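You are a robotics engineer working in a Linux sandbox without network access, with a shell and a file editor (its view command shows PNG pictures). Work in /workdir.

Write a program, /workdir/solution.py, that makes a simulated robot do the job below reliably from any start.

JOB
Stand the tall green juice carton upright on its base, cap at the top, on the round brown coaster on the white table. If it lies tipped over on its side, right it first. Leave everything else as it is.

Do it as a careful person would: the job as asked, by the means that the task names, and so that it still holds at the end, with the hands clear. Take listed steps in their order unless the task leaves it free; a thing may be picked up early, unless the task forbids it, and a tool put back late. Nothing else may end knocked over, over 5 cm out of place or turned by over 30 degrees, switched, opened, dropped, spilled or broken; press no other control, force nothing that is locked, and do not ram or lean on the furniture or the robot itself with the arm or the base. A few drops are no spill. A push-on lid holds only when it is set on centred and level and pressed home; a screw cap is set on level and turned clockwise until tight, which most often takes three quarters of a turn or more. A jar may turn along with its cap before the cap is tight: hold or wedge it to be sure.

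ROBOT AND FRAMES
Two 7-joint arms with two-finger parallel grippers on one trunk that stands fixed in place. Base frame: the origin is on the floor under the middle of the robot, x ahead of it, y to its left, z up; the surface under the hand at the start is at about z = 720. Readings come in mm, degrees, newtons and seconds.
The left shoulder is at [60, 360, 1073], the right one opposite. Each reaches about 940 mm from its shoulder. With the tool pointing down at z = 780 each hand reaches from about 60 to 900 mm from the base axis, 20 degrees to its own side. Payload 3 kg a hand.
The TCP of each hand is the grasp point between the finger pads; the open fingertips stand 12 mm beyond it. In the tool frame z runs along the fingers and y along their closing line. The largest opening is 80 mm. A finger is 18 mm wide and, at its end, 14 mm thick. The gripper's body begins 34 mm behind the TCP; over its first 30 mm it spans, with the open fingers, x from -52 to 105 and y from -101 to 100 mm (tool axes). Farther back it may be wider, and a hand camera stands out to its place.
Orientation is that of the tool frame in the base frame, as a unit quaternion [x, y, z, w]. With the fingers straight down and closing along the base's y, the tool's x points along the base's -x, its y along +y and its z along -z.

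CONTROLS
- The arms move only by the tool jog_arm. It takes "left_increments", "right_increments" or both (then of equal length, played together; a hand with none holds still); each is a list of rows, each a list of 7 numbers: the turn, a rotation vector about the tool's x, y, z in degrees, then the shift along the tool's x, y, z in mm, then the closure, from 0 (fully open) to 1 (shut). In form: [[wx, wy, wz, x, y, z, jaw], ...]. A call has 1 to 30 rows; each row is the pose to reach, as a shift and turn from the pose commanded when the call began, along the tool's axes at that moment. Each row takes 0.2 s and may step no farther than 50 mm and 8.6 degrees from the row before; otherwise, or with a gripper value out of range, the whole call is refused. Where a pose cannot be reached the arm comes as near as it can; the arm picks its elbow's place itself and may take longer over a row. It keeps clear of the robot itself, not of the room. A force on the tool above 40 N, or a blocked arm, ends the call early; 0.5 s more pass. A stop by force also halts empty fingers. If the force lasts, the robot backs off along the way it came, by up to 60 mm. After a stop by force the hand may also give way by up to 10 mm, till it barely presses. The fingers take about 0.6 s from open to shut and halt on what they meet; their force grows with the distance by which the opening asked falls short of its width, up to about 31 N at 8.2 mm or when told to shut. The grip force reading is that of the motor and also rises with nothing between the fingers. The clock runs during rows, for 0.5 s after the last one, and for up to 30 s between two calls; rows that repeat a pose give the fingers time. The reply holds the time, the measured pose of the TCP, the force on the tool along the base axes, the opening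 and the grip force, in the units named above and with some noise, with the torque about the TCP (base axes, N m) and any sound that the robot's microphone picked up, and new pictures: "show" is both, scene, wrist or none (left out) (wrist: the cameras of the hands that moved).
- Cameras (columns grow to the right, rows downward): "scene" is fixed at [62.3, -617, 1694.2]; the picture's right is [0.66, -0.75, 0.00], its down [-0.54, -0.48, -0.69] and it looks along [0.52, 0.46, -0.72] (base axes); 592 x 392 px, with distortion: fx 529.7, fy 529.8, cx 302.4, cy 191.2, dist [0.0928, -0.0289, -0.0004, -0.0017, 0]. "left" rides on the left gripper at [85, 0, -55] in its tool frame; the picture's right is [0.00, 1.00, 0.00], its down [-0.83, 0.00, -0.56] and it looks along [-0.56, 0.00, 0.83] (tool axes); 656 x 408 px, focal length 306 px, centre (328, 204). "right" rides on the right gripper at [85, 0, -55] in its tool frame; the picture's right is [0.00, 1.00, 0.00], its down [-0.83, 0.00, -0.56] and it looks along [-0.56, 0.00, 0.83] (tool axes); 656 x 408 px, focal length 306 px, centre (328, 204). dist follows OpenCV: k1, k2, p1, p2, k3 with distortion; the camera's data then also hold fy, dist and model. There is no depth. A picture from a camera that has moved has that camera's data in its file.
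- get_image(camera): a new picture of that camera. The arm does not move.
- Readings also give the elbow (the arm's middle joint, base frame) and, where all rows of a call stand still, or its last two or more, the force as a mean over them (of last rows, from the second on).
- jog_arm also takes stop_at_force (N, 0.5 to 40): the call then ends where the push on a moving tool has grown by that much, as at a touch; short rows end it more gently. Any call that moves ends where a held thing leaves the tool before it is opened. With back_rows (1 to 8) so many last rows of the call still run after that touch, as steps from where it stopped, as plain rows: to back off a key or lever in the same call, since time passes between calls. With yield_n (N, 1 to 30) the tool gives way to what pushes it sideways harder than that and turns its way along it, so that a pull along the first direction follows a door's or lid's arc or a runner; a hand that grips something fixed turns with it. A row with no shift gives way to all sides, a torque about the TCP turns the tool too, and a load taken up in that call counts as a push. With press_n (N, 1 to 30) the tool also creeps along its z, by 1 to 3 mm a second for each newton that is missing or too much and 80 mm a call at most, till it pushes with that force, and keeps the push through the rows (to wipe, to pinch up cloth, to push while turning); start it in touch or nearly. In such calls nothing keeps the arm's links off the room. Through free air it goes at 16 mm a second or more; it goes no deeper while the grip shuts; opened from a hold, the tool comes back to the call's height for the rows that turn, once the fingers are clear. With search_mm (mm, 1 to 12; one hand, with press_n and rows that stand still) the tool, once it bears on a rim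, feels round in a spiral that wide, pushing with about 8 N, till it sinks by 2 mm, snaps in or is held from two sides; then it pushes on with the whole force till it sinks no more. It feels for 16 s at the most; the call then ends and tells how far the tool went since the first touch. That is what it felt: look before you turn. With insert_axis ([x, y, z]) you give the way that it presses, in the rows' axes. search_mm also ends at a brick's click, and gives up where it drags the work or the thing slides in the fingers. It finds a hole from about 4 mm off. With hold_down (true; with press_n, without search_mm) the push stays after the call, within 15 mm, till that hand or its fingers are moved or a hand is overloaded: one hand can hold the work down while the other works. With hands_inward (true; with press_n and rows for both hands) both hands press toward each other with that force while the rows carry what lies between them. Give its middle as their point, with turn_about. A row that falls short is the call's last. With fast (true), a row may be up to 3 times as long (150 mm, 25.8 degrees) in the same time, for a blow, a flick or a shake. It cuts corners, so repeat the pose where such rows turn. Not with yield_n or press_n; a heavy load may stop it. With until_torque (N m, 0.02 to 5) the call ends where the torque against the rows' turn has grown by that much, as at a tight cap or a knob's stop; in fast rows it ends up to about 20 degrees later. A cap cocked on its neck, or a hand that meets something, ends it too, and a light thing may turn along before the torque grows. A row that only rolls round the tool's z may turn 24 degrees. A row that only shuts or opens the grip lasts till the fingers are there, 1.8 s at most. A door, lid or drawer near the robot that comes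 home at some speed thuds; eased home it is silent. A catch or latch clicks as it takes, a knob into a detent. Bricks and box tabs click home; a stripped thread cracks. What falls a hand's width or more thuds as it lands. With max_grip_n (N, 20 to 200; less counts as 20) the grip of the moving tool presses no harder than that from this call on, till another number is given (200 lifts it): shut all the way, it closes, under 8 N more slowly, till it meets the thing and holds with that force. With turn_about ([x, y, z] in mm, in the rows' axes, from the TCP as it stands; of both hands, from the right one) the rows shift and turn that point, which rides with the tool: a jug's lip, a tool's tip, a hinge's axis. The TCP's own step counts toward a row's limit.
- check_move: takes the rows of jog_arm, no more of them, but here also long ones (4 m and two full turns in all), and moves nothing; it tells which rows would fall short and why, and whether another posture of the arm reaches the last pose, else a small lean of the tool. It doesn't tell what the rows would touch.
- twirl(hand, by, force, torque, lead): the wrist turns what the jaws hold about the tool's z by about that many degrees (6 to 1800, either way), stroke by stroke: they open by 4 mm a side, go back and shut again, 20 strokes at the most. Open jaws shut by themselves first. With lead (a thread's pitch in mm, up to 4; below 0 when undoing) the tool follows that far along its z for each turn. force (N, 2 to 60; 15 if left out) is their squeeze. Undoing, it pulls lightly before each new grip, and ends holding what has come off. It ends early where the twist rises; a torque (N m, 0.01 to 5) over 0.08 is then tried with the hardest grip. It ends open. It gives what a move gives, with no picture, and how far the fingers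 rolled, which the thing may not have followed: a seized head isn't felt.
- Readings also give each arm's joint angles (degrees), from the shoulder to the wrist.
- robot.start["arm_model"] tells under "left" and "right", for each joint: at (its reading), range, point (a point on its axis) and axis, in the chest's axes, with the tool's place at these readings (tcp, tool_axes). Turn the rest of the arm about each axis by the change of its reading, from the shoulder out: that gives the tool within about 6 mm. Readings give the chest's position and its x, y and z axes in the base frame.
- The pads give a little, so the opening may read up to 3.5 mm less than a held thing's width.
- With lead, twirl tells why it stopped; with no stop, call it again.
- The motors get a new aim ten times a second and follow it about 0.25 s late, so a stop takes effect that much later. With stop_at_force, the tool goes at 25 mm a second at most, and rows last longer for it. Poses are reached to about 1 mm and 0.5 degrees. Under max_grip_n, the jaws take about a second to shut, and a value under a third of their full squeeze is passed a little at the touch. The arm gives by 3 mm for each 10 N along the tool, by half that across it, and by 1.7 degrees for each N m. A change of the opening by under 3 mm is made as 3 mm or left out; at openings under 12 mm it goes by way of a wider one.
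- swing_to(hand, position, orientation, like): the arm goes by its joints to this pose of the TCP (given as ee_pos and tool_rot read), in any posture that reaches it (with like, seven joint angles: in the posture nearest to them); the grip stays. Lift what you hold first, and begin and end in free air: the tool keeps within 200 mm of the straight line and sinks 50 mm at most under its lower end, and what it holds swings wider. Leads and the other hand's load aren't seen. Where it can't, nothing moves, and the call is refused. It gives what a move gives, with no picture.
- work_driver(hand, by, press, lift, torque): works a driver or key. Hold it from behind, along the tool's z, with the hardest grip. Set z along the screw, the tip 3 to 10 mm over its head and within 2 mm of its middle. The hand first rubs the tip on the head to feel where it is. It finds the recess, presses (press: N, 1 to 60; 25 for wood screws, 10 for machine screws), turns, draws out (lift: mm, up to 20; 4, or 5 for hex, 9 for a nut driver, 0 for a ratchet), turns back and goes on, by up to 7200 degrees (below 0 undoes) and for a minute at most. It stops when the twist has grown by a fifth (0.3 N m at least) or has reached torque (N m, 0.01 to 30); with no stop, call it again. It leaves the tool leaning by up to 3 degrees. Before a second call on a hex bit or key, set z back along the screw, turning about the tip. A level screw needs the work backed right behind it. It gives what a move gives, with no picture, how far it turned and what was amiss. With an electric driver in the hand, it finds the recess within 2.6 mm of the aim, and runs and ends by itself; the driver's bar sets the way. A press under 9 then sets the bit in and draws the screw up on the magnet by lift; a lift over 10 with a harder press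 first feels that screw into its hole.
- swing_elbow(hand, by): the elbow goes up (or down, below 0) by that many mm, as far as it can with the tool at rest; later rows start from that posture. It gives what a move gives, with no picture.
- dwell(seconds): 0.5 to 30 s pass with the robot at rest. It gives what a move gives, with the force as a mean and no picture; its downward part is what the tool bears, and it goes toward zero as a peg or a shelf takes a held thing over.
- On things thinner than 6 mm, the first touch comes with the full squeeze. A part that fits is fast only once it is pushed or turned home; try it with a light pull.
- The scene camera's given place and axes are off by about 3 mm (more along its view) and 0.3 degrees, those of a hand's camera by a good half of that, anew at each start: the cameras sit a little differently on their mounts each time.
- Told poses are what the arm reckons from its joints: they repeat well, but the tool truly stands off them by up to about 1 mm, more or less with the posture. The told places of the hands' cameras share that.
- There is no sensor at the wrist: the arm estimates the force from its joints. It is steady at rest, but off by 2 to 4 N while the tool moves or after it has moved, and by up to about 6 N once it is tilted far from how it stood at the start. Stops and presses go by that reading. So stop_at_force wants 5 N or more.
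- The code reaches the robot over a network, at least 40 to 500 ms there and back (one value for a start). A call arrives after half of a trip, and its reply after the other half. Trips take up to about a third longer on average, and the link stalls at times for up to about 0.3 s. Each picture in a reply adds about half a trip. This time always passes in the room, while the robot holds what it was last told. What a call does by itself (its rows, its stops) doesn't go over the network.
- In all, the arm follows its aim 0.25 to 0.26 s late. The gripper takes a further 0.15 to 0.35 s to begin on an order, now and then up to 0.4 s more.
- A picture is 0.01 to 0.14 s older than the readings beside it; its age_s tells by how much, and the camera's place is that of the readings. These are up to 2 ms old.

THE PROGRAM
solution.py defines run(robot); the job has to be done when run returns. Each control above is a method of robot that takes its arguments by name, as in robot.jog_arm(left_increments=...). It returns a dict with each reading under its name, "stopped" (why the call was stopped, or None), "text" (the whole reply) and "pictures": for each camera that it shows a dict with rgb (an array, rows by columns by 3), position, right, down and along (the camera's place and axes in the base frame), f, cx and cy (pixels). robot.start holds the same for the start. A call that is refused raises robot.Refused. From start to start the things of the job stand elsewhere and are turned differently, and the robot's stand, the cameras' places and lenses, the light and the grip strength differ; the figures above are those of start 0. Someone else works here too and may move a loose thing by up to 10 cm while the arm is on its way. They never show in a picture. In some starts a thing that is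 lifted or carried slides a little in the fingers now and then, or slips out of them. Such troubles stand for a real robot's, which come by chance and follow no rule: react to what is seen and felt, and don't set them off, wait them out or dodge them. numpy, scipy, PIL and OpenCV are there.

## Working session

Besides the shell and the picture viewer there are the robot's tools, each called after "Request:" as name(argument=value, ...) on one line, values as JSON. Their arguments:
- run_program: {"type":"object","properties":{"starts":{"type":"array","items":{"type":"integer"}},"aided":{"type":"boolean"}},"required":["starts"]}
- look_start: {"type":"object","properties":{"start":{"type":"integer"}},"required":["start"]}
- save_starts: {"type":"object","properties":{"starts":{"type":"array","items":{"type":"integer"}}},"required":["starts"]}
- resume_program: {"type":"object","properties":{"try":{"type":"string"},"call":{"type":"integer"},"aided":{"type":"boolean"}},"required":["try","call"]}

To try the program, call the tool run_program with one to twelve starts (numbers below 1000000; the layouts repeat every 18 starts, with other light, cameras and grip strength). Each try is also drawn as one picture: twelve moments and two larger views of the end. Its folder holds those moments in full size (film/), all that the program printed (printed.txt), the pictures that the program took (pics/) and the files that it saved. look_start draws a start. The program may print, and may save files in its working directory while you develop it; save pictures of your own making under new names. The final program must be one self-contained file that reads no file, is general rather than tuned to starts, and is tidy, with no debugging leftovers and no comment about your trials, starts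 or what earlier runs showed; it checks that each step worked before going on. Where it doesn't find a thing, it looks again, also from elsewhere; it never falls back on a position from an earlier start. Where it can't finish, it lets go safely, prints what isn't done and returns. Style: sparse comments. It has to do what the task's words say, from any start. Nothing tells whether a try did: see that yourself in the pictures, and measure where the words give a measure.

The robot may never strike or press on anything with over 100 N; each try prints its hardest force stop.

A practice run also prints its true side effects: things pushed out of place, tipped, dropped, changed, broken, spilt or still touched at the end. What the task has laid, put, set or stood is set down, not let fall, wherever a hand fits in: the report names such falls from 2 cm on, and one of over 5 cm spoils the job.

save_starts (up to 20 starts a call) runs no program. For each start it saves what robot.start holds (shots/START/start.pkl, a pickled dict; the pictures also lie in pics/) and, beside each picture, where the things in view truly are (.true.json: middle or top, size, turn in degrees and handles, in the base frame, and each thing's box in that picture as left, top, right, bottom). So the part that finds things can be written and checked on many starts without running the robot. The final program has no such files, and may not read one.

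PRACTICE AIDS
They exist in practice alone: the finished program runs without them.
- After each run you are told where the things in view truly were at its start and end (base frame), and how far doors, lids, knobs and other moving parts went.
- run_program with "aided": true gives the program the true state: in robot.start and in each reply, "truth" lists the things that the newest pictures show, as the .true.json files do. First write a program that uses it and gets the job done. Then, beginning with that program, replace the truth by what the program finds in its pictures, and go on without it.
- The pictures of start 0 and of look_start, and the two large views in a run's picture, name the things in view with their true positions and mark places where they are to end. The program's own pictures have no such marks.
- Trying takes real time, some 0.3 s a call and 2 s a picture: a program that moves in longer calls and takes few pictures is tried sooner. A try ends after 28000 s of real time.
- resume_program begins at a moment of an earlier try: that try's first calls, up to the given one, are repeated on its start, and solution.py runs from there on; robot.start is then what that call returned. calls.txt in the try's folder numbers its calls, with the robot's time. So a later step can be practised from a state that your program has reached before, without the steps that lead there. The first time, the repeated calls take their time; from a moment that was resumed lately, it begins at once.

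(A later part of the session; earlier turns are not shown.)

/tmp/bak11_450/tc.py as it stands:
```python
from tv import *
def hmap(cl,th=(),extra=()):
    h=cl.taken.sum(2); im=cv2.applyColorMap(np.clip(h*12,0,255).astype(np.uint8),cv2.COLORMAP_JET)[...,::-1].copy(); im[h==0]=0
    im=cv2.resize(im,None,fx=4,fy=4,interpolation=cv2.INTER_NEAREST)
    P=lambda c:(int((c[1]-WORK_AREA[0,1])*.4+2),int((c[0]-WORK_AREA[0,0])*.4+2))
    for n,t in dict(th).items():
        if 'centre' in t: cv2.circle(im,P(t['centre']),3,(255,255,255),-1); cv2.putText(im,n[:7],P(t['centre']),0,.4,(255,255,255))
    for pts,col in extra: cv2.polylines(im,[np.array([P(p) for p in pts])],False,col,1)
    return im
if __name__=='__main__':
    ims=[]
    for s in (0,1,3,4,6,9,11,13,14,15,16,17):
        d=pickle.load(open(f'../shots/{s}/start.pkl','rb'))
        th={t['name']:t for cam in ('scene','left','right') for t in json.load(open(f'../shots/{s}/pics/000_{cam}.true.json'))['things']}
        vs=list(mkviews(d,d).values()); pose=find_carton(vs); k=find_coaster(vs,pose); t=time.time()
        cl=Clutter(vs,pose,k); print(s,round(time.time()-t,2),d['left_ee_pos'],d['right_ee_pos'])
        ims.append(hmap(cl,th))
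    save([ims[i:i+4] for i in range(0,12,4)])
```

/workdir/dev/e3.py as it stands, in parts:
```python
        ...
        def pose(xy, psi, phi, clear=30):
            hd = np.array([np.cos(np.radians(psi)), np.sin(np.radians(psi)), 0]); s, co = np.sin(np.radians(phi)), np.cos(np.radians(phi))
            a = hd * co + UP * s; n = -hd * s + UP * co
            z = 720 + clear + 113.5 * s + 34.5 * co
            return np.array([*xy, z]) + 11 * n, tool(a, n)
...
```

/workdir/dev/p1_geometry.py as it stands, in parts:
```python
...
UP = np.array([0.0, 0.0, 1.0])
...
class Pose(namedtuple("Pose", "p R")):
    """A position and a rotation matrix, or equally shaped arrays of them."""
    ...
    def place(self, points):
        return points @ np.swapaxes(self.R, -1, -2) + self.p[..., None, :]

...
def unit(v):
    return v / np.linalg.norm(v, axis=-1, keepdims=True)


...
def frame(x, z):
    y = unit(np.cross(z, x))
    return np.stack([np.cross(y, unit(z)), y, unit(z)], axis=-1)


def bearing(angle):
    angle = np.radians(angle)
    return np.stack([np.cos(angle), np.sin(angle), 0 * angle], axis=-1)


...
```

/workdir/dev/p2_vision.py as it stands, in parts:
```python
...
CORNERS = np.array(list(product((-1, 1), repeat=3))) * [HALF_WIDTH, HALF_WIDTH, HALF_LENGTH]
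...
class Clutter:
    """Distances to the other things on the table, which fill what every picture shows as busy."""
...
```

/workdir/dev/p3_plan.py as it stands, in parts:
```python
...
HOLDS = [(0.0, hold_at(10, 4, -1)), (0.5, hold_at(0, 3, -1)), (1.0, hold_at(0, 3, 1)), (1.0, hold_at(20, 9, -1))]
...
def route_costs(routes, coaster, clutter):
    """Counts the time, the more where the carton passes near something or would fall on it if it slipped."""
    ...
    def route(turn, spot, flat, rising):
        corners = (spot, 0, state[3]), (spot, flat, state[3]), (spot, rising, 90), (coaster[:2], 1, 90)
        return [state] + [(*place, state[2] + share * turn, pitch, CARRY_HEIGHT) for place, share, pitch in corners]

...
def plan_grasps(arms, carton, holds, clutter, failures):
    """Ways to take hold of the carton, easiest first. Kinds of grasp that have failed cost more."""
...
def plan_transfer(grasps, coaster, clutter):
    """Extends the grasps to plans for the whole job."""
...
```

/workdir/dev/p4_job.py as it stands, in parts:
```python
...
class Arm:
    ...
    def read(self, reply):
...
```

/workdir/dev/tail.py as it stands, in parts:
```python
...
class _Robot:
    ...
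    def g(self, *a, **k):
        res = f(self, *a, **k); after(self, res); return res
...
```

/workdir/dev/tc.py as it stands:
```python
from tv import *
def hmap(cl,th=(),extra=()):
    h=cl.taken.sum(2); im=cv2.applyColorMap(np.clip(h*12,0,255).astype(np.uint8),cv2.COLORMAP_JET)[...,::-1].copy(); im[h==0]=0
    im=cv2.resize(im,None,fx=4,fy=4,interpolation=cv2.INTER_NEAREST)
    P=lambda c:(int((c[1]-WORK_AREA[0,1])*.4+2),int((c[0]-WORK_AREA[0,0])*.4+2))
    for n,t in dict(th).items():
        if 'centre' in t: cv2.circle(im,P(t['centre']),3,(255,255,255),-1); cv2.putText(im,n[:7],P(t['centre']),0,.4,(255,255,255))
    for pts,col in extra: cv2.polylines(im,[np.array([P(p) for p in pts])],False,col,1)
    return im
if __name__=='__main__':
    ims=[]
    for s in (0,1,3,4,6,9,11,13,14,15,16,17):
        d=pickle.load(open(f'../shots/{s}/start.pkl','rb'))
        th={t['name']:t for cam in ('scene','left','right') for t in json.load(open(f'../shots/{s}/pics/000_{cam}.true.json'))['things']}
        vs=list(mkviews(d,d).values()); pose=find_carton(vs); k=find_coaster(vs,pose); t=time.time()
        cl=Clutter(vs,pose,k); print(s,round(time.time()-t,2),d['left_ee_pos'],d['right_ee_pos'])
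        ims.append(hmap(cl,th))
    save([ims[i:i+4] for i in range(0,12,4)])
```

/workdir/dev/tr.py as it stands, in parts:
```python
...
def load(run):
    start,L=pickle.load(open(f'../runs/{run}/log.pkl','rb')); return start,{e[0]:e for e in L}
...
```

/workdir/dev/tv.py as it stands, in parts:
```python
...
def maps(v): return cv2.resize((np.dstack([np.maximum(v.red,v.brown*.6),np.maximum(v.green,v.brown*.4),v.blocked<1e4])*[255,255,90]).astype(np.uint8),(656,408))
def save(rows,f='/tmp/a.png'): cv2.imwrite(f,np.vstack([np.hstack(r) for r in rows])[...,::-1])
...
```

```bash
cd /workdir; sed 's/q \[[^]]*\]//' runs/019_start15/txt.txt | cut -c1-200 | sed -n 6,92p
```

```text
  #6 check: every row is in reach
PLAN right d3.0 s11.0 lean0.0 cam 1.0 cost 8.8 [ 754.  -144.1] head [-90. -90. -90.  -0.  -0.]
  #7 t23 r jog_a9 [ 712. -131.  897.]  w 80.1 0.1 F [0.3, -0.4, 0.8] 
TRACK [ 710.5 -118.8  754.2] roll [0. 0.] (69, 4) off [0.  1.8 0. ] ERR [0.5 0.7 0.2] 0.1 true [ 710.  -119.5  754. ] [   0. -100.    0.]
FAKE mid 10 50
  #9 t29 r jog_a9 [720. -80. 812.]  w 80.1 0.0 F [0.1, -0.7, -0.1] 
TRACK [709.9 -68.8 754.7] roll [0.1 0.1] (22, 6) off [0.  1.8 0. ] ERR [-0.1 50.7  0.7] 0.1 true [ 710.  -119.5  754. ] [   0. -100.    0.]
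  #11 t33 r jog_a12 [710. -80. 757.]  w 80.1 0.1 F [-0.1, -0.7, 0.3] 
  #12 t36 r jog_a4 [710. -80. 758.]  w 66.4 17.2 F [-0.1, -0.6, 0.2] 
  #13 t37 r jog_a4 [710. -80. 758.]  w 66.4 17.0 F [-0.1, -0.4, 0.2] 
HOLD [710. -69. -90.   0.  30.] d3.0 s11.0 lean0.0 ('NONE', [(8, 18), (9, 19), (2, 38), (8, 18), (3, 18)]) False [ 552. -116.] ERR [-0.3 50.4  0.5] 0.2 true [ 710.  -119.5  754. ] [   0. -100.    0.]
  #15 t40 r jog_a5 [710. -80. 787.]  w 66.4 17.0 F [0.3, -0.1, -7.2] 
HOLD [710. -69. -90.   0.  30.] d2.8 s11.0 lean-0.0 ('NONE', [(11, 22), (11, 20), (12, 21), (11, 20), (1, 20)]) False [ 552. -116.] ERR [-0.2 49.4  9.6] 11.8 true [ 710.  -118.6  775.1] [  0. -98. -20
  #17 t46 r jog_a8 [ 754. -155.  786.]  w 66.4 17.4 F [0.4, 0.6, -4.8] 
HOLD [ 754. -144.  -90.    0.   30.] d2.8 s11.0 lean-0.0 ('NONE', [(12, 22), (12, 21), (12, 21), (12, 23), (2, 24)]) False [ 552. -116.] ERR [ 0.3 50.   9.1] 11.1 true [ 754.  -193.6  774.1] [ -1. -98
  #19 t50 r jog_a12 [ 759. -151.  843.]  w 66.9 18.8 F [-0.4, -1.5, -8.9] 
HOLD [ 754. -144.  -60.   30.   30.] d2.8 s11.0 lean-0.0 ('NONE', [(11, 19), (8, 21), (11, 20), (10, 20), (0, 12)]) False [ 552. -116.] ERR [-24.6  43.2 -11.6] 16.6 true [ 778.3 -187.4  846.7] [ 48. -
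  #21 t54 r jog_a12 [ 757. -146.  874.]  w 66.9 19.0 F [-0.6, 0.9, -7.4] 
HOLD [ 754. -144.  -30.   60.   30.] d2.8 s11.0 lean-0.0 ('NONE', [(19, 31), (21, 29), (16, 41), (18, 31), (6, 31)]) False [ 552. -116.] ERR [-31.1  19.3 -34.3] 16.7 true [ 785.5 -164.   897.2] [ 63. 
  #23 t59 r jog_a12 [ 751. -144.  872.]  w 66.6 18.4 F [0.2, -0.2, -5.8] 
HOLD [ 754. -144.   -0.   90.   30.] d2.8 s11.0 lean-0.0 ('NONE', [(22, 29), (23, 32), (20, 44), (24, 29), (5, 21)]) False [ 552. -116.] ERR [-14.7   1.2 -47.6] 16.2 true [ 768.5 -145.   908.7] [28.  
  #25 t63 r jog_a4 [ 711. -139.  872.]  w 66.6 17.8 F [1.5, 0.2, -6.0] 
HOLD [ 714. -139.   -0.   90.   30.] d2.8 s11.0 lean-0.0 ('NONE', [(23, 28), (20, 31), (14, 42), (22, 26), (5, 35)]) False [ 552. -116.] ERR [-14.6   0.9 -48.2] 16.5 true [ 728.5 -140.   909.7] [28. -
  #27 t66 r jog_a4 [ 671. -133.  872.]  w 66.6 18.5 F [2.1, 0.3, -6.0] 
HOLD [ 673. -134.   -0.   90.   30.] d2.8 s11.0 lean-0.0 ('NONE', [(21, 18), (22, 22), (19, 40), (22, 21), (9, 44)]) False [ 552. -116.] ERR [-14.4   1.6 -47.3] 16.2 true [ 687.5 -135.   907.7] [28.  
  #29 t70 r jog_a4 [ 630. -129.  872.]  w 66.6 18.0 F [0.9, 0.1, -6.1] 
HOLD [ 633. -128.   -0.   90.   30.] d2.8 s11.0 lean-0.0 ('NONE', [(23, 25), (22, 25), (20, 39), (24, 25), (21, 26)]) False [ 552. -116.] ERR [-15.    0.2 -47.9] 15.9 true [ 647.5 -129.   908.7] [27. 
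  #31 t73 r jog_a4 [ 590. -122.  872.]  w 66.6 18.4 F [1.3, 0.0, -5.4] 
HOLD [ 592. -123.   -0.   90.   30.] d2.8 s11.0 lean-0.0 ('NONE', [(24, 28), (21, 26), (22, 24), (23, 28), (23, 28)]) False [ 554. -116.] ERR [-15.1   0.7 -47.6] 16.2 true [ 607.5 -124.   908.7] [28. 
  #33 t77 r jog_a4 [ 550. -118.  872.]  w 66.6 18.0 F [1.9, -0.2, -5.7] 
HOLD [ 552. -118.   -0.   90.   30.] d2.8 s11.0 lean-0.0 ('NONE', [(32, 27), (28, 29), (28, 25), (32, 27), (29, 30)]) False [ 552. -116.] ERR [-14.2   1.1 -47.4] 16.7 true [ 566.4 -119.   908.7] [29. 
  #35 t80 r jog_a4 [ 549. -116.  862.]  w 66.6 18.2 F [0.5, 0.5, -5.3] 
HOLD [ 552. -116.   -0.   90.   20.] d2.8 s11.0 lean-0.0 ('NONE', [(32, 28), (28, 30), (27, 32), (32, 29), (29, 27)]) False [ 552. -116.] ERR [-14.7   0.8 -48. ] 16.6 true [ 566.4 -117.   898.7] [29. 
  #37 t82 r jog_a1 [ 550. -116.  862.]  w 66.6 18.4 F [-0.1, 0.4, -5.8] 
HOLD [ 552. -116.   -0.   90.   20.] d2.8 s11.0 lean-0.0 ('NONE', [(32, 29), (28, 29), (27, 30), (32, 29), (29, 29)]) False [ 552. -116.] ERR [-15.1   1.3 -47.7] 16.2 true [ 567.5 -117.   898.7] [28. 
  #39 t84 r jog_a1 [ 549. -117.  863.]  w 66.6 18.3 F [0.0, 0.8, -6.0] 
HOLD [ 552. -116.   -0.   90.   20.] d2.8 s11.0 lean-0.0 ('NONE', [(31, 28), (28, 29), (26, 29), (32, 28), (29, 30)]) False [ 552. -116.] ERR [-14.3   0.6 -47.9] 16.4 true [ 566.5 -117.   898.7] [28. 
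  #41 t87 r jog_a1 [ 549. -116.  862.]  w 66.6 18.0 F [-0.1, 0.4, -6.2] 
HOLD [ 552. -116.   -0.   90.   20.] d2.8 s11.0 lean-0.0 ('NONE', [(32, 29), (28, 29), (28, 30), (32, 29), (29, 29)]) False [ 552. -116.] ERR [-14.3   0.6 -47.5] 16.7 true [ 566.4 -117.   898.7] [29. 
  #43 t95 r jog_a30 [ 549. -116.  833.]  w 66.6 17.3 F [0.6, 0.7, -4.4] 
  #44 t96 r jog_a2 [ 549. -117.  832.]  w 66.6 18.1 F [0.4, 0.7, -4.4] 
  #45 t97 r jog_a1 [ 549. -116.  832.]  w 66.4 17.8 F [0.6, 0.7, -4.7] 
  #46 t97 r jog_a1 [ 549. -116.  830.]  w 66.4 17.4 F [0.3, 0.6, -4.6] 
  #47 t98 r jog_a1 [ 549. -117.  830.]  w 66.4 17.9 F [0.3, 0.5, -4.5] 
  #48 t99 r jog_a1 [ 549. -116.  829.]  w 66.4 18.1 F [0.4, 0.4, -4.5] 
  #49 t100 r jog_a1 [ 549. -117.  828.]  w 66.4 18.0 F [0.4, 0.4, -4.3] 
  #50 t101 r jog_a1 [ 549. -117.  828.]  w 66.4 17.3 F [0.4, 0.5, -4.5] 
HOLD [ 552. -116.   -0.   90.   20.] d2.8 s11.0 lean-0.0 ('NONE', [(22, 26), (22, 28), (25, 34), (24, 27), (3, 45)]) False [ 552. -116.] ERR [-14.8   1.3 -48.1] 16.2 true [ 566.5 -118.   864.7] [28.  
  #52 t104 r jog_a4 [ 549. -117.  828.]  w 79.5 0.1 F [0.5, 0.5, 3.7]  heard: thud
  #53 t106 r jog_a8 [ 454. -116.  828.]  w 79.5 0.0 F [0.5, 1.3, 4.2] 
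  #54 t108 r jog_a2 [ 414. -115.  887.]  w 79.5 0.1 F [0.7, -0.4, 3.1] 
SURVEY [ 687.7 -116.5  756.1] [100.  -2.  -2.] (134, 18) ERR [ 1.1  1.4 -1.1] 0.9 true [ 686.5 -117.9  757.2] [100.  -3.  -3.] pushed [-2. -2.] coaster [ 550. -118.] [552.0, -118.0, 723.0]
  #56 t113 l jog_a10 [ 560.  103. 1108.]  w 80.1 0.0 F [1.1, 1.6, -0.7] 
  #57 t119 r jog_a26 [ 560. -338. 1108.]  w 79.5 0.0 F [0.6, 0.5, -0.3] 
SURVEY [ 688.  -117.5  756. ] [100.  -2.  -2.] (92, 13) ERR [ 1.5  0.4 -1.2] 0.7 true [ 686.5 -117.9  757.2] [100.  -3.  -3.] pushed [ 0. -2.] coaster [ 552. -118.] [552.0, -118.0, 723.0]
PLAN none
SURVEY [ 688.  -117.5  756. ] [100.  -2.  -3.] (92, 16) ERR [ 1.5  0.4 -1.2] 0.7 true [ 686.5 -117.9  757.2] [100.  -3.  -3.] pushed [ 0. -2.] coaster [ 552. -118.] [552.0, -118.0, 723.0]
SURVEY [ 688.1 -117.4  755.9] [100.  -2.  -3.] (93, 15) ERR [ 1.6  0.5 -1.3] 0.6 true [ 686.5 -117.9  757.2] [100.  -3.  -3.] pushed [ 0. -2.] coaster [ 552. -118.] [552.0, -118.0, 723.0]
PLAN none
SURVEY [ 687.9 -117.5  755.9] [100.  -2.  -2.] (93, 15) ERR [ 1.4  0.4 -1.3] 0.7 true [ 686.5 -117.9  757.2] [100.  -3.  -3.] pushed [ 0. -2.] coaster [ 552. -118.] [552.0, -118.0, 723.0]
SURVEY [ 688.1 -117.3  755.9] [100.  -2.  -3.] (93, 12) ERR [ 1.6  0.5 -1.3] 0.6 true [ 686.5 -117.9  757.2] [100.  -3.  -3.] pushed [ 0. -2.] coaster [ 552. -118.] [552.0, -118.0, 723.0]
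PLAN none
SURVEY [ 688.  -117.4  755.9] [100.  -2.  -3.] (92, 16) ERR [ 1.5  0.5 -1.3] 0.6 true [ 686.5 -117.9  757.2] [100.  -3.  -3.] pushed [ 0. -2.] coaster [ 552. -118.] [552.0, -118.0, 723.0]
SURVEY [ 688.  -117.4  756. ] [100.  -2.  -3.] (92, 13) ERR [ 1.5  0.4 -1.2] 0.6 true [ 686.5 -117.9  757.2] [100.  -3.  -3.] pushed [ 0. -2.] coaster [ 552. -118.] [552.0, -118.0, 723.0]
PLAN none
SURVEY [ 688.  -117.4  756. ] [100.  -2.  -3.] (92, 13) ERR [ 1.5  0.5 -1.2] 0.6 true [ 686.5 -117.9  757.2] [100.  -3.  -3.] pushed [ 0. -2.] coaster [ 552. -118.] [552.0, -118.0, 723.0]
SURVEY [ 688.  -117.3  755.9] [100.  -2.  -2.] (92, 18) ERR [ 1.5  0.5 -1.3] 0.7 true [ 686.5 -117.9  757.2] [100.  -3.  -3.] pushed [ 0. -2.] coaster [ 552. -118.] [552.0, -118.0, 723.0]
  #67 t160 r jog_a8 [ 656. -299. 1111.]  w 79.5 0.1 F [0.0, 1.4, -0.7] 
  #68 check: every row is in reach
PLAN left d3.0 s11.0 lean0.0 cam 1.0 cost 37.7 [ 688.  -117.3] head [-1. -1.  3.  8. 14.]
  #69 t164 l jog_a18 [ 703. -116.  898.]  w 80.1 0.2 F [0.4, 1.5, 0.5] 
TRACK [ 686.8 -116.1  754.4] roll [0.1 0. ] (81, 5) off [0. 0. 0.] ERR [ 0.3  1.8 -2.7] 1.9 true [ 686.5 -117.9  757.2] [100.  -3.  -3.]
  #71 t169 l jog_a8 [ 699. -117.  812.]  w 80.1 0.1 F [-0.5, 0.6, 0.8] 
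TRACK [ 686.8 -116.7  755. ] roll [0.3 0. ] (27, 2) off [0. 0. 0.] ERR [ 0.3  1.2 -2.2] 1.7 true [ 686.5 -117.9  757.2] [100.  -3.  -3.]
  #73 t174 l jog_a11 [ 697. -117.  758.]  w 80.1 0.2 F [1.4, 1.3, 0.1] 
  #74 t176 l jog_a4 [ 697. -117.  758.]  w 65.8 17.9 F [1.5, 1.0, -0.1] 
  #75 t177 l jog_a4 [ 697. -117.  758.]  w 65.8 17.8 F [1.8, 1.5, -0.1] 
HOLD [ 687. -117.   -1.    0.   30.] d0.8 s10.3 lean-1.8 (36, 7) True [ 552. -118.] ERR [-0.8  0.9  0.3] 0.4 true [ 687.5 -117.9  757.2] [100.  -2.  -4.]
  #77 t180 l jog_a5 [ 698. -117.  787.]  w 65.8 17.4 F [0.1, 1.9, -8.4] 
HOLD [ 687. -117.   -1.    0.   30.] d2.2 s9.9 lean-3.0 (36, 8) True [ 552. -118.] ERR [-0.2  0.2 -1.4] 1.3 true [ 687.5 -116.9  787.2] [100.  -3.  -4.]
  #79 t182 l jog_a2 [ 698. -117.  786.]  w 65.8 18.0 F [0.0, 2.6, -8.7] 
HOLD [ 688. -117.   -1.    0.   30.] d1.9 s9.6 lean-3.0 (37, 9) True [ 552. -118.] ERR [ 0.7  0.5 -0.8] 1.7 true [ 687.5 -117.9  784.9] [100.  -2.   3.]
  #81 t185 l jog_a4 [ 698. -117.  786.]  w 65.8 17.5 F [1.0, 2.2, -10.1] 
HOLD [ 688. -117.    3.    0.   30.] d2.3 s9.5 lean-2.8 (37, 7) True [ 552. -118.] ERR [ 0.6  0.8 -1.4] 1.1 true [ 687.5 -118.3  784.9] [100.   6.   3.]
  #83 t189 l jog_a9 [ 695. -116.  842.]  w 66.1 17.6 F [0.0, 1.4, -10.1] 
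HOLD [ 688. -117.    5.   30.   30.] d0.7 s8.1 lean2.9 (23, 8) True [ 552. -118.] ERR [1.8 0.7 1. ] 1.3 true [ 687.6 -117.4  835.7] [80.  7. 60.]
  #85 t193 l jog_a9 [ 691. -117.  870.]  w 65.8 17.3 F [0.5, 1.6, -12.4] 
```

View /workdir/runs/019_start15/film.png

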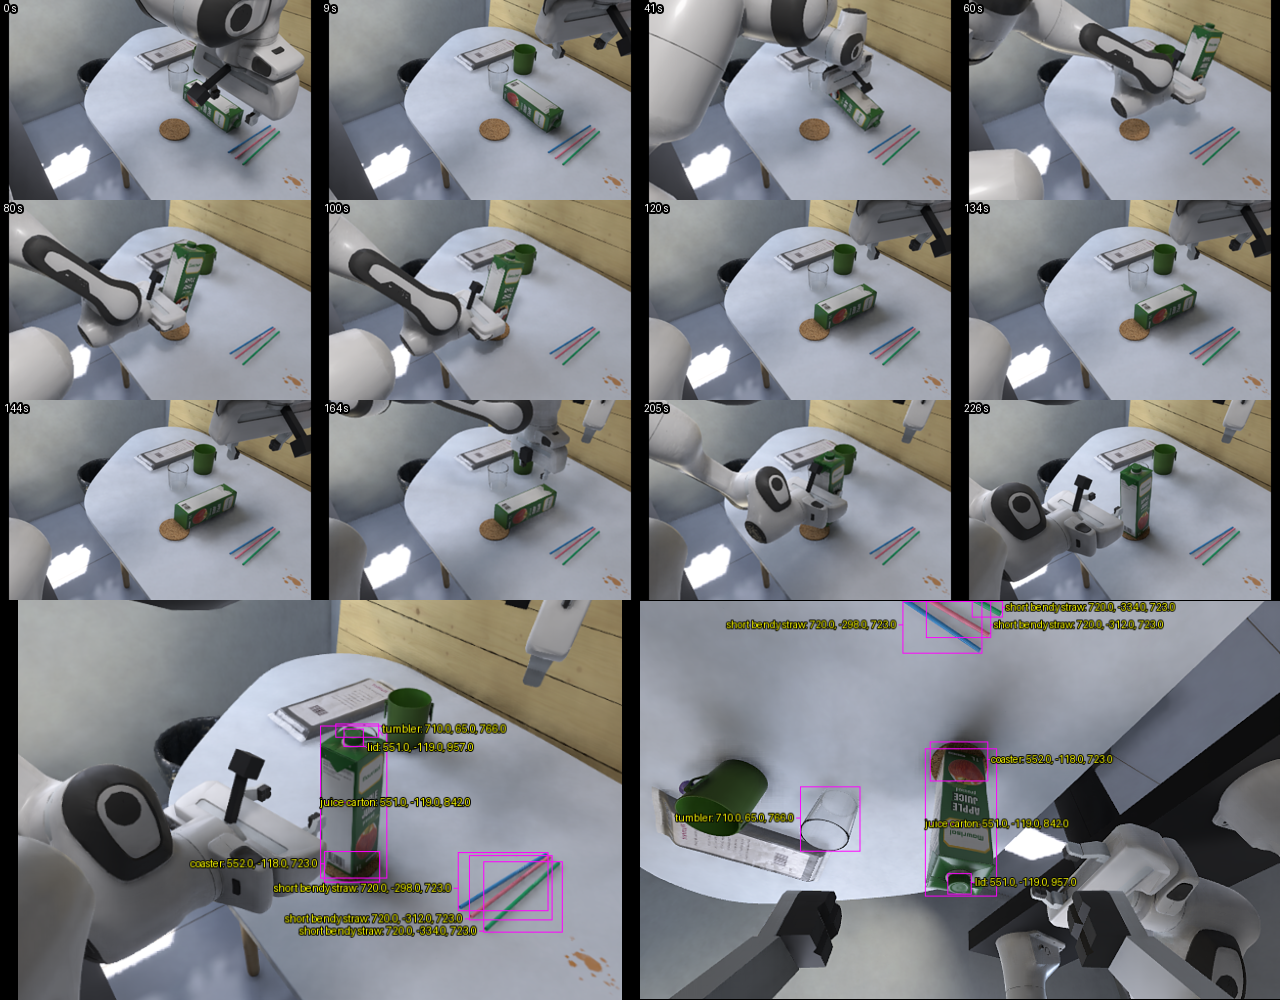

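```bash
cd /workdir/dev; cat tp6.py | head -40; cat tmap.py; sed 's/q \[[^]]*\]//' ../runs/019_start17/txt.txt | cut -c1-200 | sed -n 6,32p
```

```text
from te6 import *
class Fake:
    def __init__(s,d): s.start=d
def go(c):
    name,d,rs,pose,k,th=c; pose=Pose(*pose); cl=Clutter(views6(d,rs),pose,k); t=time.time()
    arms=[Arm(Fake(d),x) for x in('left','right')]
    for a in arms: a.read(rs[1][0])
    plans=[p for p in plan_transfer(plan_grasps(arms,pose,HOLDS,cl,Counter()),k,cl) if p.cost<IMPOSSIBLE]
    if not plans:
        G=plan_grasps(arms,pose,FAR_HOLDS,cl,Counter())
        return f'{name} FETCH {[(g.kind,round(g.cost,1)) for g in G]} to {resting_places(G[0].route[0],G[0].hold,k,k,cl)[:3,:2].round().tolist()}',hmap(cl)
    lo={a:Lookouts(arms[a is arms[0]],k,a) for a in {p.arm for p in plans}}
    p,c,w=min([(p,*lo[p.arm].best(p.postures)) for p in plans],key=lambda o:o[0].cost+o[1])
    txt=f"{name} {time.time()-t:.0f}s {pose.p[:2].round()} {k[:2]} {p.arm.side[0]} {p.kind} cost {p.cost:.1f}+{c:.1f} spot {(p.route[1,:2]-k[:2]).round()} head {p.route[2:,2].round()} rc {route_costs(p.route[None],k,cl)[0]:.1f} q6 {p.postures[:,5].min():.0f} q5 {np.abs(p.postures[:,4]).max():.0f} q4 {p.postures[:,3].min():.0f}"
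    st=stations(p.route[None],(8,14,9,6)); c=carried(st)
    im=hmap(cl,{},[(c.place(np.array([[0,0,z]]))[0,:,0],col) for z,col in((-109,(255,255,255)),(128,(0,255,0)))]+[(fallen(st).place(np.array([[0,0,122.]]))[0,:,0],(255,80,80)),(k+bearing(np.arange(0,361,20))*50,(200,140,60)),([x.p-250*x.R[:,2] for x in p.path],(255,0,255))])
    cv2.putText(im,name,(5,12),0,.45,(255,255,0))
    return txt,im
if __name__=='__main__':
    R=Pool(4).map(go,cases)
    for r in R: print(r[0])
    W=(R*3)[:12]; save([[r[1] for r in W[i:i+4]] for i in range(0,12,4)])
from tc import *
ims=[]
for f in sorted(sum((glob.glob(f'../runs/{a}*/maps.pkl') for a in sys.argv[1:]),[])):
    maps,plans,th=pickle.load(open(f,'rb')); name=f.split('/')[2][1:].replace('_start','_')
    T=[np.array(t['centre']) for t in th if t['name']=='tumbler' and t['centre'][1]>-100]
    for n,bits,shape in maps:
        cl=Clutter.__new__(Clutter); cl.taken=np.unpackbits(bits)[:np.prod(shape)].reshape(shape)>0; cl.distance=ndimage.distance_transform_edt(~cl.taken)*10.
        ex=[]; miss=gap=-1
        if T:
            ring=np.concatenate([T[0]+bearing(np.arange(90,271,15)+45)*rad+UP*z for rad,z in((39,46),(36,0))]); miss=cl.room(ring).max()
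            ex.append((T[0]+bearing(np.arange(0,361,20))*39,(255,255,255)))
        P=[p for p in plans if p[0]>=n][:1]
        for _,route,hold,k in P:
            st=stations(route[None],(8,14,9,6)); c=carried(st); tool=c@Pose(*hold)
            ex+=[(c.place(np.array([[0,0,z]]))[0,:,0],col) for z,col in((-111,(255,255,255)),(122,(0,255,0)))]+[(fallen(st).place(np.array([[0,0,122.]]))[0,:,0],(255,80,80)),(k+bearing(np.arange(0,361,20))*50,(200,140,60)),((tool.p-250*tool.R[...,2])[0],(255,0,255))]
            if T:
                H=c.place(HULL)[0].reshape(-1,3); gap=np.hypot(np.maximum(np.linalg.norm(H[:,:2]-T[0][:2],axis=1)-39,0),np.maximum(H[:,2]-812,0)).min()
        print(f'{name}:{n} miss {miss:.0f} gap {gap:.0f}',end='; ')
        im=hmap(cl,{},ex); cv2.putText(im,f'{name}:{n}',(5,12),0,.45,(255,255,0)); ims.append(im)
while len(ims)%4: ims.append(ims[0]*0)
save([ims[i:i+4] for i in range(0,min(12,len(ims)),4)])
  #6 check: every row is in reach
PLAN right d3.0 s11.0 lean0.0 cam 1.0 cost 3.7 [ 762.2 -120.6] head [-90. -90. -30. -30. -30.]
  #7 t22 r jog_a9 [ 761. -133.  895.]  w 80.0 0.1 F [0.2, 0.1, 0.8] 
TRACK [ 760.  -119.6  754.2] roll [0.  0.1] (93, 10) off [ 0.  -0.5  0. ] ERR [-0.  -0.1  0.2] 0.2 true [ 760.  -119.5  754. ] [   0. -100.    0.]
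  #9 t28 r jog_a7 [ 761. -130.  813.]  w 80.0 0.0 F [-0.2, 1.6, 1.6] 
TRACK [ 759.9 -119.6  754.5] roll [ 0. -0.] (26, 0) off [ 0.  -0.5  0. ] ERR [-0.1 -0.1  0.5] 0.3 true [ 760.  -119.5  754. ] [   0. -100.    0.]
FAKE late 90 10
  #11 t32 r jog_a25 [ 830. -122.  812.]  w 80.0 0.0 F [-1.4, 1.3, -1.2] 
  #12 t34 r jog_a4 [ 830. -122.  812.]  w 80.0 0.1 F [-1.5, 1.3, -1.0] 
  #13 t36 r jog_a8 [ 829. -123.  907.]  w 80.0 0.1 F [-1.6, 2.1, -0.7] 
  #14 t38 r jog_a3 [ 827. -123.  952.]  w 80.0 0.1 F [-2.0, -0.3, 1.9] 
  #15 t39 r jog_a4 [ 827. -123.  952.]  w 80.0 0.1 F [-1.5, 0.4, 2.2] 
  #16 t40 r jog_a24 [ 824. -124.  973.]  w 80.0 0.1 F [-0.6, 0.0, 1.1] 
SURVEY [ 761.1 -121.6  754.3] [  -0. -100.   -0.] (115, 11) ERR [ 1.1 -2.1  0.3] 0.3 true [ 760.  -119.5  754. ] [   0. -100.    0.] pushed [0. 0.] coaster [608. -36.] [607.0, -36.0, 723.0]
  #18 t45 l jog_a10 [ 626.  142. 1108.]  w 80.0 0.2 F [-0.6, -1.1, 0.0] 
  #19 t46 r jog_a14 [ 823. -124.  983.]  w 80.0 0.1 F [-1.9, -0.4, -0.2] 
SURVEY [ 761.2 -120.7  754.2] [  -0. -100.    0.] (79, 14) ERR [ 1.2 -1.2  0.2] 0.3 true [ 760.  -119.5  754. ] [   0. -100.    0.] pushed [0. 0.] coaster [608. -36.] [607.0, -36.0, 723.0]
  #21 t55 l jog_a8 [ 713.  145. 1111.]  w 80.0 0.1 F [-1.2, 0.0, 1.0] 
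  #22 check: right hand would fall short: row 10, 11, 12, 13, 14, 15, 16, 17, 18, 19, 20, 21, 22 (row 10: joint 2, 7 at its end (1 is at the shoulder); short by 1.0 mm and 15.0 degrees; another postur
  #23 check: right hand would fall short: row 10, 11, 12, 13, 14, 15, 16, 17, 18, 19, 20, 21, 22 (row 10: joint 2, 7 at its end (1 is at the shoulder); short by 1.0 mm and 15.0 degrees; another postur
  #24 t59 l jog_a14 [ 769.  244. 1128.]  w 80.0 0.2 F [-0.5, 0.2, 1.3] 
  #25 check: right hand would fall short: row 10, 11, 12, 13, 14, 15, 16, 17, 18, 19, 20, 21, 22 (row 10: joint 2, 7 at its end (1 is at the shoulder); short by 1.0 mm and 15.0 degrees; another postur
  #26 t62 l jog_a14 [ 645.  170. 1111.]  w 80.0 0.0 F [-2.2, -1.9, 1.4] 
  #27 check: right hand would fall short: row 10, 11, 12, 13, 14, 15, 16, 17, 18, 19, 20, 21, 22 (row 10: joint 2, 7 at its end (1 is at the shoulder); short by 1.0 mm and 15.0 degrees; another postur
  #28 check: right hand would fall short: row 10, 11, 12, 13, 14, 15, 16, 17, 18, 19, 20, 21, 22 (row 10: joint 2, 7 at its end (1 is at the shoulder); short by 1.0 mm and 15.0 degrees; another postur
PLAN none
SURVEY [ 761.3 -120.4  754.5] [   0. -100.    1.] (91, 13) ERR [ 1.3 -0.9  0.5] 0.7 true [ 760.  -119.5  754. ] [   0. -100.    0.] pushed [0. 0.] coaster [608. -36.] [607.0, -36.0, 723.0]
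```

```bash
cd /workdir/dev; sed -n 14,44p ../runs/019_start17/txt.txt | grep -v "check:" | cut -c1-170; sed -n '/^  #5[4-7] /p' ../runs/019_start15/txt.txt | cut -c1-150; cat tc.py | head -30; cat > tn.py <<'E'
from tc import *
import sys
run,n=sys.argv[1],int(sys.argv[2])
d,log=pickle.load(open(f'../runs/{run}/log.pkl','rb')); maps,plans,th=pickle.load(open(f'../runs/{run}/maps.pkl','rb'))
class Fake:
    def __init__(s,d): s.start=d
e=[e for e in log if e[0]==n][0]; m=[m for m in maps if m[0]==n][0]
cl=Clutter.__new__(Clutter); cl.taken=np.unpackbits(m[1])[:np.prod(m[2])].reshape(m[2])>0; cl.distance=ndimage.distance_transform_edt(~cl.taken)*10.
arms=[Arm(Fake(d),x) for x in('left','right')]
for a in arms: a.read(e[1]); print(a.joints)
c=np.array(e[3]['juice carton']['centre']); a=unit(np.array(e[3]['lid']['centre'])-c); pose=Pose(c-5.5*a,frame(UP,a)); k=np.array(e[3]['coaster']['centre'])+3*UP
G=plan_grasps(arms,pose,HOLDS,cl,Counter()); print([(g.kind,round(g.cost,1)) for g in G])
P=plan_transfer(G,k,cl)
for p in sorted(P,key=lambda p:p.cost)[:14]: print(p.kind,round(p.cost,1),p.route[1,:2].round(),p.route[:,2].round(), 'rc',route_costs(p.route[None],k,cl).round(1))
save([[hmap(cl,{},[(pose.place(CORNERS),(0,255,0)),(k+bearing(np.arange(0,361,20))*50,(200,140,60))])]])
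E
python3 tn.py 019_start15 58
```

```text
  #12 t34 r jog_a4 [ 830. -122.  812.] q [ 17  81   0  24   0  75 -73] w 80.0 0.1 F [-1.5, 1.3, -1.0] 
  #13 t36 r jog_a8 [ 829. -123.  907.] q [ 17  68   1  34  -1  78 -73] w 80.0 0.1 F [-1.6, 2.1, -0.7] 
  #14 t38 r jog_a3 [ 827. -123.  952.] q [ 17  70   0  25   0  85 -73] w 80.0 0.1 F [-2.0, -0.3, 1.9] 
  #15 t39 r jog_a4 [ 827. -123.  952.] q [ 17  69   0  26   0  85 -73] w 80.0 0.1 F [-1.5, 0.4, 2.2] 
  #16 t40 r jog_a24 [ 824. -124.  973.] q [ 17  67   0  26   0  86 -73] w 80.0 0.1 F [-0.6, 0.0, 1.1] 
SURVEY [ 761.1 -121.6  754.3] [  -0. -100.   -0.] (115, 11) ERR [ 1.1 -2.1  0.3] 0.3 true [ 760.  -119.5  754. ] [   0. -100.    0.] pushed [0. 0.] coaster [608. -36.] [6
  #18 t45 l jog_a10 [ 626.  142. 1108.] q [  7   6  13 107   7  62 -58] w 80.0 0.2 F [-0.6, -1.1, 0.0] 
  #19 t46 r jog_a14 [ 823. -124.  983.] q [ 17  66   0  26   0  87 -73] w 80.0 0.1 F [-1.9, -0.4, -0.2] 
SURVEY [ 761.2 -120.7  754.2] [  -0. -100.    0.] (79, 14) ERR [ 1.2 -1.2  0.2] 0.3 true [ 760.  -119.5  754. ] [   0. -100.    0.] pushed [0. 0.] coaster [608. -36.] [60
  #21 t55 l jog_a8 [ 713.  145. 1111.] q [   5   27   15   76    0   79 -101] w 80.0 0.1 F [-1.2, 0.0, 1.0] 
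  #24 t59 l jog_a14 [ 769.  244. 1128.] q [  -2   40   13   52    6   94 -111] w 80.0 0.2 F [-0.5, 0.2, 1.3] 
  #26 t62 l jog_a14 [ 645.  170. 1111.] q [  4  10  13 100   5  69 -85] w 80.0 0.0 F [-2.2, -1.9, 1.4] 
PLAN none
SURVEY [ 761.3 -120.4  754.5] [   0. -100.    1.] (91, 13) ERR [ 1.3 -0.9  0.5] 0.7 true [ 760.  -119.5  754. ] [   0. -100.    0.] pushed [0. 0.] coaster [608. -36.] [60
  #30 t68 l jog_a10 [ 625.  142. 1108.] q [  7   6  13 107   6  62 -58] w 80.0 0.1 F [1.0, 0.0, 0.2] 
  #31 t69 r jog_a13 [ 821. -124.  995.] q [ 17  64   0  28   0  87 -73] w 80.0 0.0 F [-0.8, -0.5, 2.3] 
SURVEY [ 761.4 -120.5  754.2] [  -0. -100.    1.] (85, 13) ERR [ 1.4 -1.   0.2] 0.6 true [ 760.  -119.5  754. ] [   0. -100.    0.] pushed [0. 0.] coaster [608. -36.] [60
  #33 t82 l jog_a8 [ 645.  170. 1112.] q [  4  10  13 100   5  69 -85] w 80.0 0.1 F [-1.2, -0.5, -0.3] 
PLAN right d3.0 s11.0 lean0.0 cam 1.0 cost 13.4 [ 761.4 -120.5] head [-90. -90. -90.  -0.  -0.]
  #35 t85 r jog_a9 [ 759. -130.  898.] q [ 19  44   0  79  -1  56 -71] w 80.0 0.1 F [-1.9, -0.6, 1.5] 
TRACK [ 760.9 -120.9  754.2] roll [0.  0.1] (72, 4) off [ 0.  -0.5  0. ] ERR [ 0.9 -1.4  0.2] 0.3 true [ 760.  -119.5  754. ] [   0. -100.    0.]
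  #37 t90 r jog_a8 [ 761. -132.  812.] q [ 18  52   1  78  -1  50 -71] w 80.0 0.0 F [-1.1, 1.3, 1.4] 
TRACK [ 760.  -120.9  754.4] roll [0. 0.] (25, 1) off [ 0.  -0.5  0. ] ERR [ 0.  -1.4  0.4] 0.3 true [ 760.  -119.5  754. ] [   0. -100.    0.]
  #39 t95 r jog_a11 [ 760. -132.  757.] q [ 17  58   1  75  -1  46 -71] w 80.0 0.1 F [0.4, 0.9, 1.9] 
  #40 t97 r jog_a4 [ 760. -132.  757.] q [ 18  58   1  75  -1  46 -71] w 66.1 18.9 F [-0.5, -0.7, 1.4] 
  #54 t108 r jog_a2 [ 414. -115.  887.] q [ 124   36  -58  156 -110   61    7] w 79.5 0.1 F [0.7, -0.4, 3.1] 
  #56 t113 l jog_a10 [ 560.  103. 1108.] q [ 15  -2  10 117   8  60 -54] w 80.1 0.0 F [1.1, 1.6, -0.7] 
  #57 t119 r jog_a26 [ 560. -338. 1108.] q [ 132   16 -135  125   21   66  -88] w 79.5 0.0 F [0.6, 0.5, -0.3] 
from tv import *
def hmap(cl,th=(),extra=()):
    h=cl.taken.sum(2); im=cv2.applyColorMap(np.clip(h*12,0,255).astype(np.uint8),cv2.COLORMAP_JET)[...,::-1].copy(); im[h==0]=0
    im=cv2.resize(im,None,fx=4,fy=4,interpolation=cv2.INTER_NEAREST)
    P=lambda c:(int((c[1]-WORK_AREA[0,1])*.4+2),int((c[0]-WORK_AREA[0,0])*.4+2))
    for n,t in dict(th).items():
        if 'centre' in t: cv2.circle(im,P(t['centre']),3,(255,255,255),-1); cv2.putText(im,n[:7],P(t['centre']),0,.4,(255,255,255))
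    for pts,col in extra: cv2.polylines(im,[np.array([P(p) for p in pts])],False,col,1)
    return im
if __name__=='__main__':
    ims=[]
    for s in (0,1,3,4,6,9,11,13,14,15,16,17):
        d=pickle.load(open(f'../shots/{s}/start.pkl','rb'))
        th={t['name']:t for cam in ('scene','left','right') for t in json.load(open(f'../shots/{s}/pics/000_{cam}.true.json'))['things']}
        vs=list(mkviews(d,d).values()); pose=find_carton(vs); k=find_coaster(vs,pose); t=time.time()
        cl=Clutter(vs,pose,k); print(s,round(time.time()-t,2),d['left_ee_pos'],d['right_ee_pos'])
        ims.append(hmap(cl,th))
    save([ims[i:i+4] for i in range(0,12,4)])
[ 15.2  -2.1  10.  117.    8.3  59.7 -53.9]
[ 131.7   15.6 -135.3  125.4   20.8   65.7  -87.8]
[((0, 0, 1), np.float64(1.8)), ((0, 0, 2), np.float64(2.3))]
(0, 0, 2) 1021.8 [730. -93.] [-1. -1. -1. 29. 29.] rc [1.5]
(0, 0, 1) 1026.3 [730. -93.] [-1. -1. -1. 29. 29.] rc [1.5]
(0, 0, 1) 1086.3 [730. -93.] [ -1.  -1.  -1. -61. -61.] rc [1.6]
(0, 0, 2) 1114.1 [730. -93.] [ -1.  -1. -28. -55. -91.] rc [2.8]
(0, 0, 1) 1121.4 [ 712. -118.] [-1. -1. -1. 74. 74.] rc [3.9]
(0, 0, 1) 1154.6 [ 787. -118.] [  -1.   -1.  -51. -100. -166.] rc [6.1]
(0, 0, 2) 1157.0 [ 712. -118.] [-1. -1. -1. 89. 89.] rc [3.8]
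(0, 0, 2) 1171.0 [ 687. -118.] [-1. -1. 26. 53. 89.] rc [3.2]
(0, 0, 1) 1171.8 [730. -93.] [-1. -1. -1. 89. 89.] rc [3.2]
(0, 0, 2) 1191.5 [730. -93.] [ -1.  -1.  -1. -16. -16.] rc [1.4]
```

```bash
cd /workdir; python3 - <<'E'
import re,glob
tot=un=first=firstun=0; low=[]
for f in sorted(glob.glob('runs/01[1-9]_*/txt.txt')):
    L=open(f).read().split('\n'); fresh=False; s=''
    for i,l in enumerate(L):
        if l.startswith('TRACK'): fresh=True
        if l.startswith('HOLD'):
            seen=' True ' in l
            m=re.search(r'lean\S+ \((\d+), (\d+)\)',l)
            if fresh and m and '019' not in f: low.append((int(m[1]),int(m[2])))
            if '019' not in f: tot+=1; un+=not seen; first+=fresh; firstun+=fresh and not seen
            s+=('|' if fresh else '')+('.' if seen else 'X'); fresh=False
    if 'X' in s: print(f,s)
print(tot,un,first,firstun); print(sorted(low)[:12]); print(sorted(low,key=lambda x:x[0]/(x[1]+.1))[:8])
E
grep -n "raised(" dev/p?_*.py; sed 's/q \[[^]]*\]//' runs/019_start10/txt.txt | cut -c1-210 | sed -n 12,34p
```

```text
runs/011_start8/txt.txt |.|....X...|.....|..........
runs/012_start14/txt.txt |.....X.....
runs/012_start2/txt.txt |...X.......
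runs/012_start9/txt.txt |...X......
runs/015_start12/txt.txt |..X......
runs/016_start17/txt.txt |...|..X..........
runs/016_start8/txt.txt |..|.|...|.......X.......
runs/017_start13/txt.txt |..|.....|X...........
runs/017_start16/txt.txt |....X.|.............
runs/017_start2/txt.txt |...XX|..|..........
runs/018_start11/txt.txt |.....XX.........
runs/018_start7/txt.txt |...X..........
runs/019_start10/txt.txt |XXXXX|............
runs/019_start15/txt.txt |XXXXXXXXXXXXXXXX|............
runs/019_start5/txt.txt |XX|...........
704 14 90 1
[(21, 7), (25, 4), (26, 11), (27, 1), (27, 12), (28, 0), (28, 0), (28, 0), (28, 0), (28, 3), (28, 8), (29, 0)]
[(27, 12), (26, 11), (21, 7), (39, 12), (33, 10), (28, 8), (31, 8), (41, 10)]
dev/p3_plan.py:70:def raised(pose):
dev/p3_plan.py:176:        start, end = (raised(pose) if is_upright(carton) else pose for pose in (arm.pose, descent[0]))
dev/p3_plan.py:203:        low = between(raised(start), start, 4) + between(start, end, 3)
dev/p3_plan.py:204:        ways = [[raised(arm.pose)] + way + low for way in ways_round(raised(arm.pose), raised(start), 9)]
dev/p3_plan.py:230:        start = raised(arm.pose)
dev/p4_job.py:21:        self.home, self.home_joints = raised(self.pose), self.joints
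dev/p4_job.py:96:        start = raised(self.pose)
FAKE late 0 -60
  #11 t36 r jog_a20 [ 711. -140.  758.]  w 80.0 0.1 F [-1.0, 0.4, -0.8] 
  #12 t38 r jog_a4 [ 711. -140.  757.]  w 65.5 18.0 F [-2.5, 2.0, -1.1] 
HOLD [ 711. -129.  -90.    0.   30.] d3.0 s11.0 lean0.0 ('NONE', [(14, 10), (13, 17), (4, 33), (11, 15), (12, 12)]) False [540.  -6.] ERR [ -0.1 -59.5   0.4] 0.5 true [711.  -69.5 754. ] [   1. -100.    0.]
  #14 t41 r jog_a5 [ 710. -140.  788.]  w 65.5 17.6 F [-0.5, 2.0, -8.3] 
HOLD [ 711. -129.  -90.    0.   30.] d2.8 s11.0 lean-0.0 ('NONE', [(12, 16), (10, 22), (8, 30), (2, 31), (10, 14)]) False [538.  -6.] ERR [ -0.6 -58.6  12. ] 9.6 true [711.  -70.6 773. ] [  0. -98.  17.]
  #16 t45 r jog_a5 [679. -99. 787.]  w 65.5 17.8 F [0.0, -1.5, -5.7] 
HOLD [679. -88. -90.   0.  30.] d2.8 s11.0 lean-0.0 ('NONE', [(11, 19), (13, 23), (9, 28), (3, 27), (10, 15)]) False [538.  -4.] ERR [ -1.7 -58.5  11.8] 9.9 true [681.1 -29.6 772.1] [ -2. -99.  17.]
  #18 t50 r jog_a12 [682. -94. 844.]  w 65.8 18.7 F [1.6, 0.9, -5.2] 
HOLD [679. -88. -60.  30.  30.] d2.8 s11.0 lean-0.0 ('NONE', [(5, 3), (6, 9), (6, 10), (4, 25), (5, 11)]) False [540.  -4.] ERR [ 23.4 -45.5  31.7] 1.8 true [654.8 -41.8 804.2] [ 40. -76.  51.]
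  !! MOVED coaster [541.0, -7.0, 723.0] [534.0, -10.0, 723.0]
  #20 t54 r jog_a12 [682. -89. 874.]  w 66.1 20.0 F [2.7, -1.6, -1.2] 
HOLD [679. -88. -30.  60.  30.] d2.8 s11.0 lean-0.0 ('NONE', [(11, 29), (13, 22), (10, 60), (11, 30), (12, 23)]) False [532.  -8.] ERR [ 36.8 -23.7  44.7] 15.4 true [643.7 -64.9 820.1] [ 60. -38.  70.]
  #22 check: every row is in reach
  #23 t57 r jog_a8 [686. -97. 880.]  w 65.5 17.5 F [3.8, -4.1, -0.6] stopped in row 3 (right hand): the force on the tool changed by as much as was asked; the 
  #24 t59 r jog_a30 [685. -96. 878.]  w 65.5 17.4 F [0.2, -1.9, -7.8] stopped in row 5 (right hand): the force on the tool changed by as much as was asked; the 
  #25 t60 r jog_a1 [685. -96. 879.]  w 65.5 16.8 F [1.7, -2.3, -4.4] 
  #26 t60 r jog_a1 [686. -96. 879.]  w 65.5 17.3 F [2.8, -3.2, -0.7] 
  #27 t63 r jog_a4 [686. -96. 879.]  w 80.0 0.0 F [0.1, -1.5, -1.5]  heard: thud
  #28 t65 r jog_a8 [611. -52. 920.]  w 80.0 0.0 F [0.6, -2.1, -0.9] 
  #29 t66 r jog_a3 [581. -35. 999.]  w 80.0 0.0 F [-0.3, -2.0, -2.3] 
  #30 t68 r jog_a4 [582. -35. 999.]  w 80.0 0.1 F [-0.4, -2.2, -2.2] 
  #31 t75 r jog_a30 [ 620. -225. 1090.]  w 80.0 0.0 F [-0.6, 1.4, -1.6] 
```

```bash
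cd /workdir; grep -H "HOLD.* False " runs/01[1-8]_*/txt.txt | sed 's/runs.//; s/.txt.txt:HOLD//; s/true.*//; s/False \[[^]]*\]//' | cut -c1-200
```

```text
011_start8 [677. -69. -25.   0.  30.] d5.0 s11.1 lean9.1 ('NONE', [(14, 15), (12, 17), (12, 20), (12, 16), (13, 16)])  ERR [ 2.5 -0.8 -1.1] 0.5 
012_start14 [ 767. -123.  -42.   30.   30.] d8.3 s10.9 lean-0.5 ('NONE', [(11, 9), (1, 17), (2, 26), (8, 14), (10, 0)])  ERR [-0.9  1.   2.5] 15.4 
012_start2 [ 711. -118.  -60.   30.   30.] d3.5 s12.0 lean-1.4 ('NONE', [(8, 0), (8, 1), (3, 15), (8, 0), (9, 0)])  ERR [-0.2 -1.1  0. ] 1.0 
012_start9 [ 812. -202.  -65.   30.   30.] d3.1 s11.4 lean-0.8 ('NONE', [(9, 9), (7, 11), (3, 19), (15, 20), (9, 9)])  ERR [-0.1  1.  -0.6] 0.9 
015_start12 [ 761. -121.  -65.   30.   30.] d4.3 s11.4 lean0.6 ('NONE', [(11, 1), (3, 14), (2, 16), (10, 18), (11, 1)])  ERR [ 0.5 -0.2  2.7] 11.7 
016_start17 [ 606. -147.  -92.    0.   30.] d2.8 s12.1 lean-1.7 ('NONE', [(23, 16), (22, 17), (10, 33), (22, 17), (22, 16)])  ERR [ 3.5  1.8 -1. ] 45.1 
016_start8 [676. -72. 105.  60.  30.] d6.8 s16.4 lean17.5 ('NONE', [(18, 16), (18, 21), (17, 26), (18, 18), (18, 13)])  ERR [-0.  -0.3 -0.2] 0.4 
017_start13 [ 796. -111.  -37.   90.   30.] d3.0 s11.0 lean0.0 ('NONE', [(17, 12), (17, 12), (12, 23), (17, 12), (17, 14)])  ERR [-3.   1.5  1.5] 1.1 
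017_start16 [753. -94. -36.  30.  30.] d3.0 s10.0 lean-0.5 ('NONE', [(11, 8), (6, 13), (4, 16), (11, 8), (11, 8)])  ERR [-3.4  1.6 -1.2] 0.3 
017_start2 [ 711. -124.  -60.   30.   30.] d2.7 s12.1 lean-1.0 ('NONE', [(10, 0), (10, 2), (2, 11), (13, 13), (8, 0)])  ERR [-0.1 -0.2  1. ] 9.0 
017_start2 [ 711. -124.  -30.   60.   30.] d2.7 s12.1 lean-1.0 ('NONE', [(15, 15), (15, 24), (15, 24), (7, 28), (15, 15)])  ERR [-0.8  0.1  1.4] 8.9 
018_start11 [ 810. -121.  -37.   90.   30.] d8.9 s12.6 lean7.7 ('NONE', [(21, 22), (22, 15), (16, 41), (22, 15), (21, 16)])  ERR [ 4.2 -4.3  1.7] 2.9 
018_start11 [ 764. -128.  -29.   90.   30.] d8.9 s12.6 lean7.7 ('NONE', [(28, 23), (30, 24), (14, 58), (26, 31), (21, 19)])  ERR [ 4.5 -3.6  1.3] 3.2 
018_start7 [ 754. -144.  -61.   30.   30.] d2.8 s12.2 lean-1.4 ('NONE', [(11, 0), (11, 0), (0, 16), (11, 0), (11, 0)])  ERR [-1.5  2.2 -0.9] 0.7 
```

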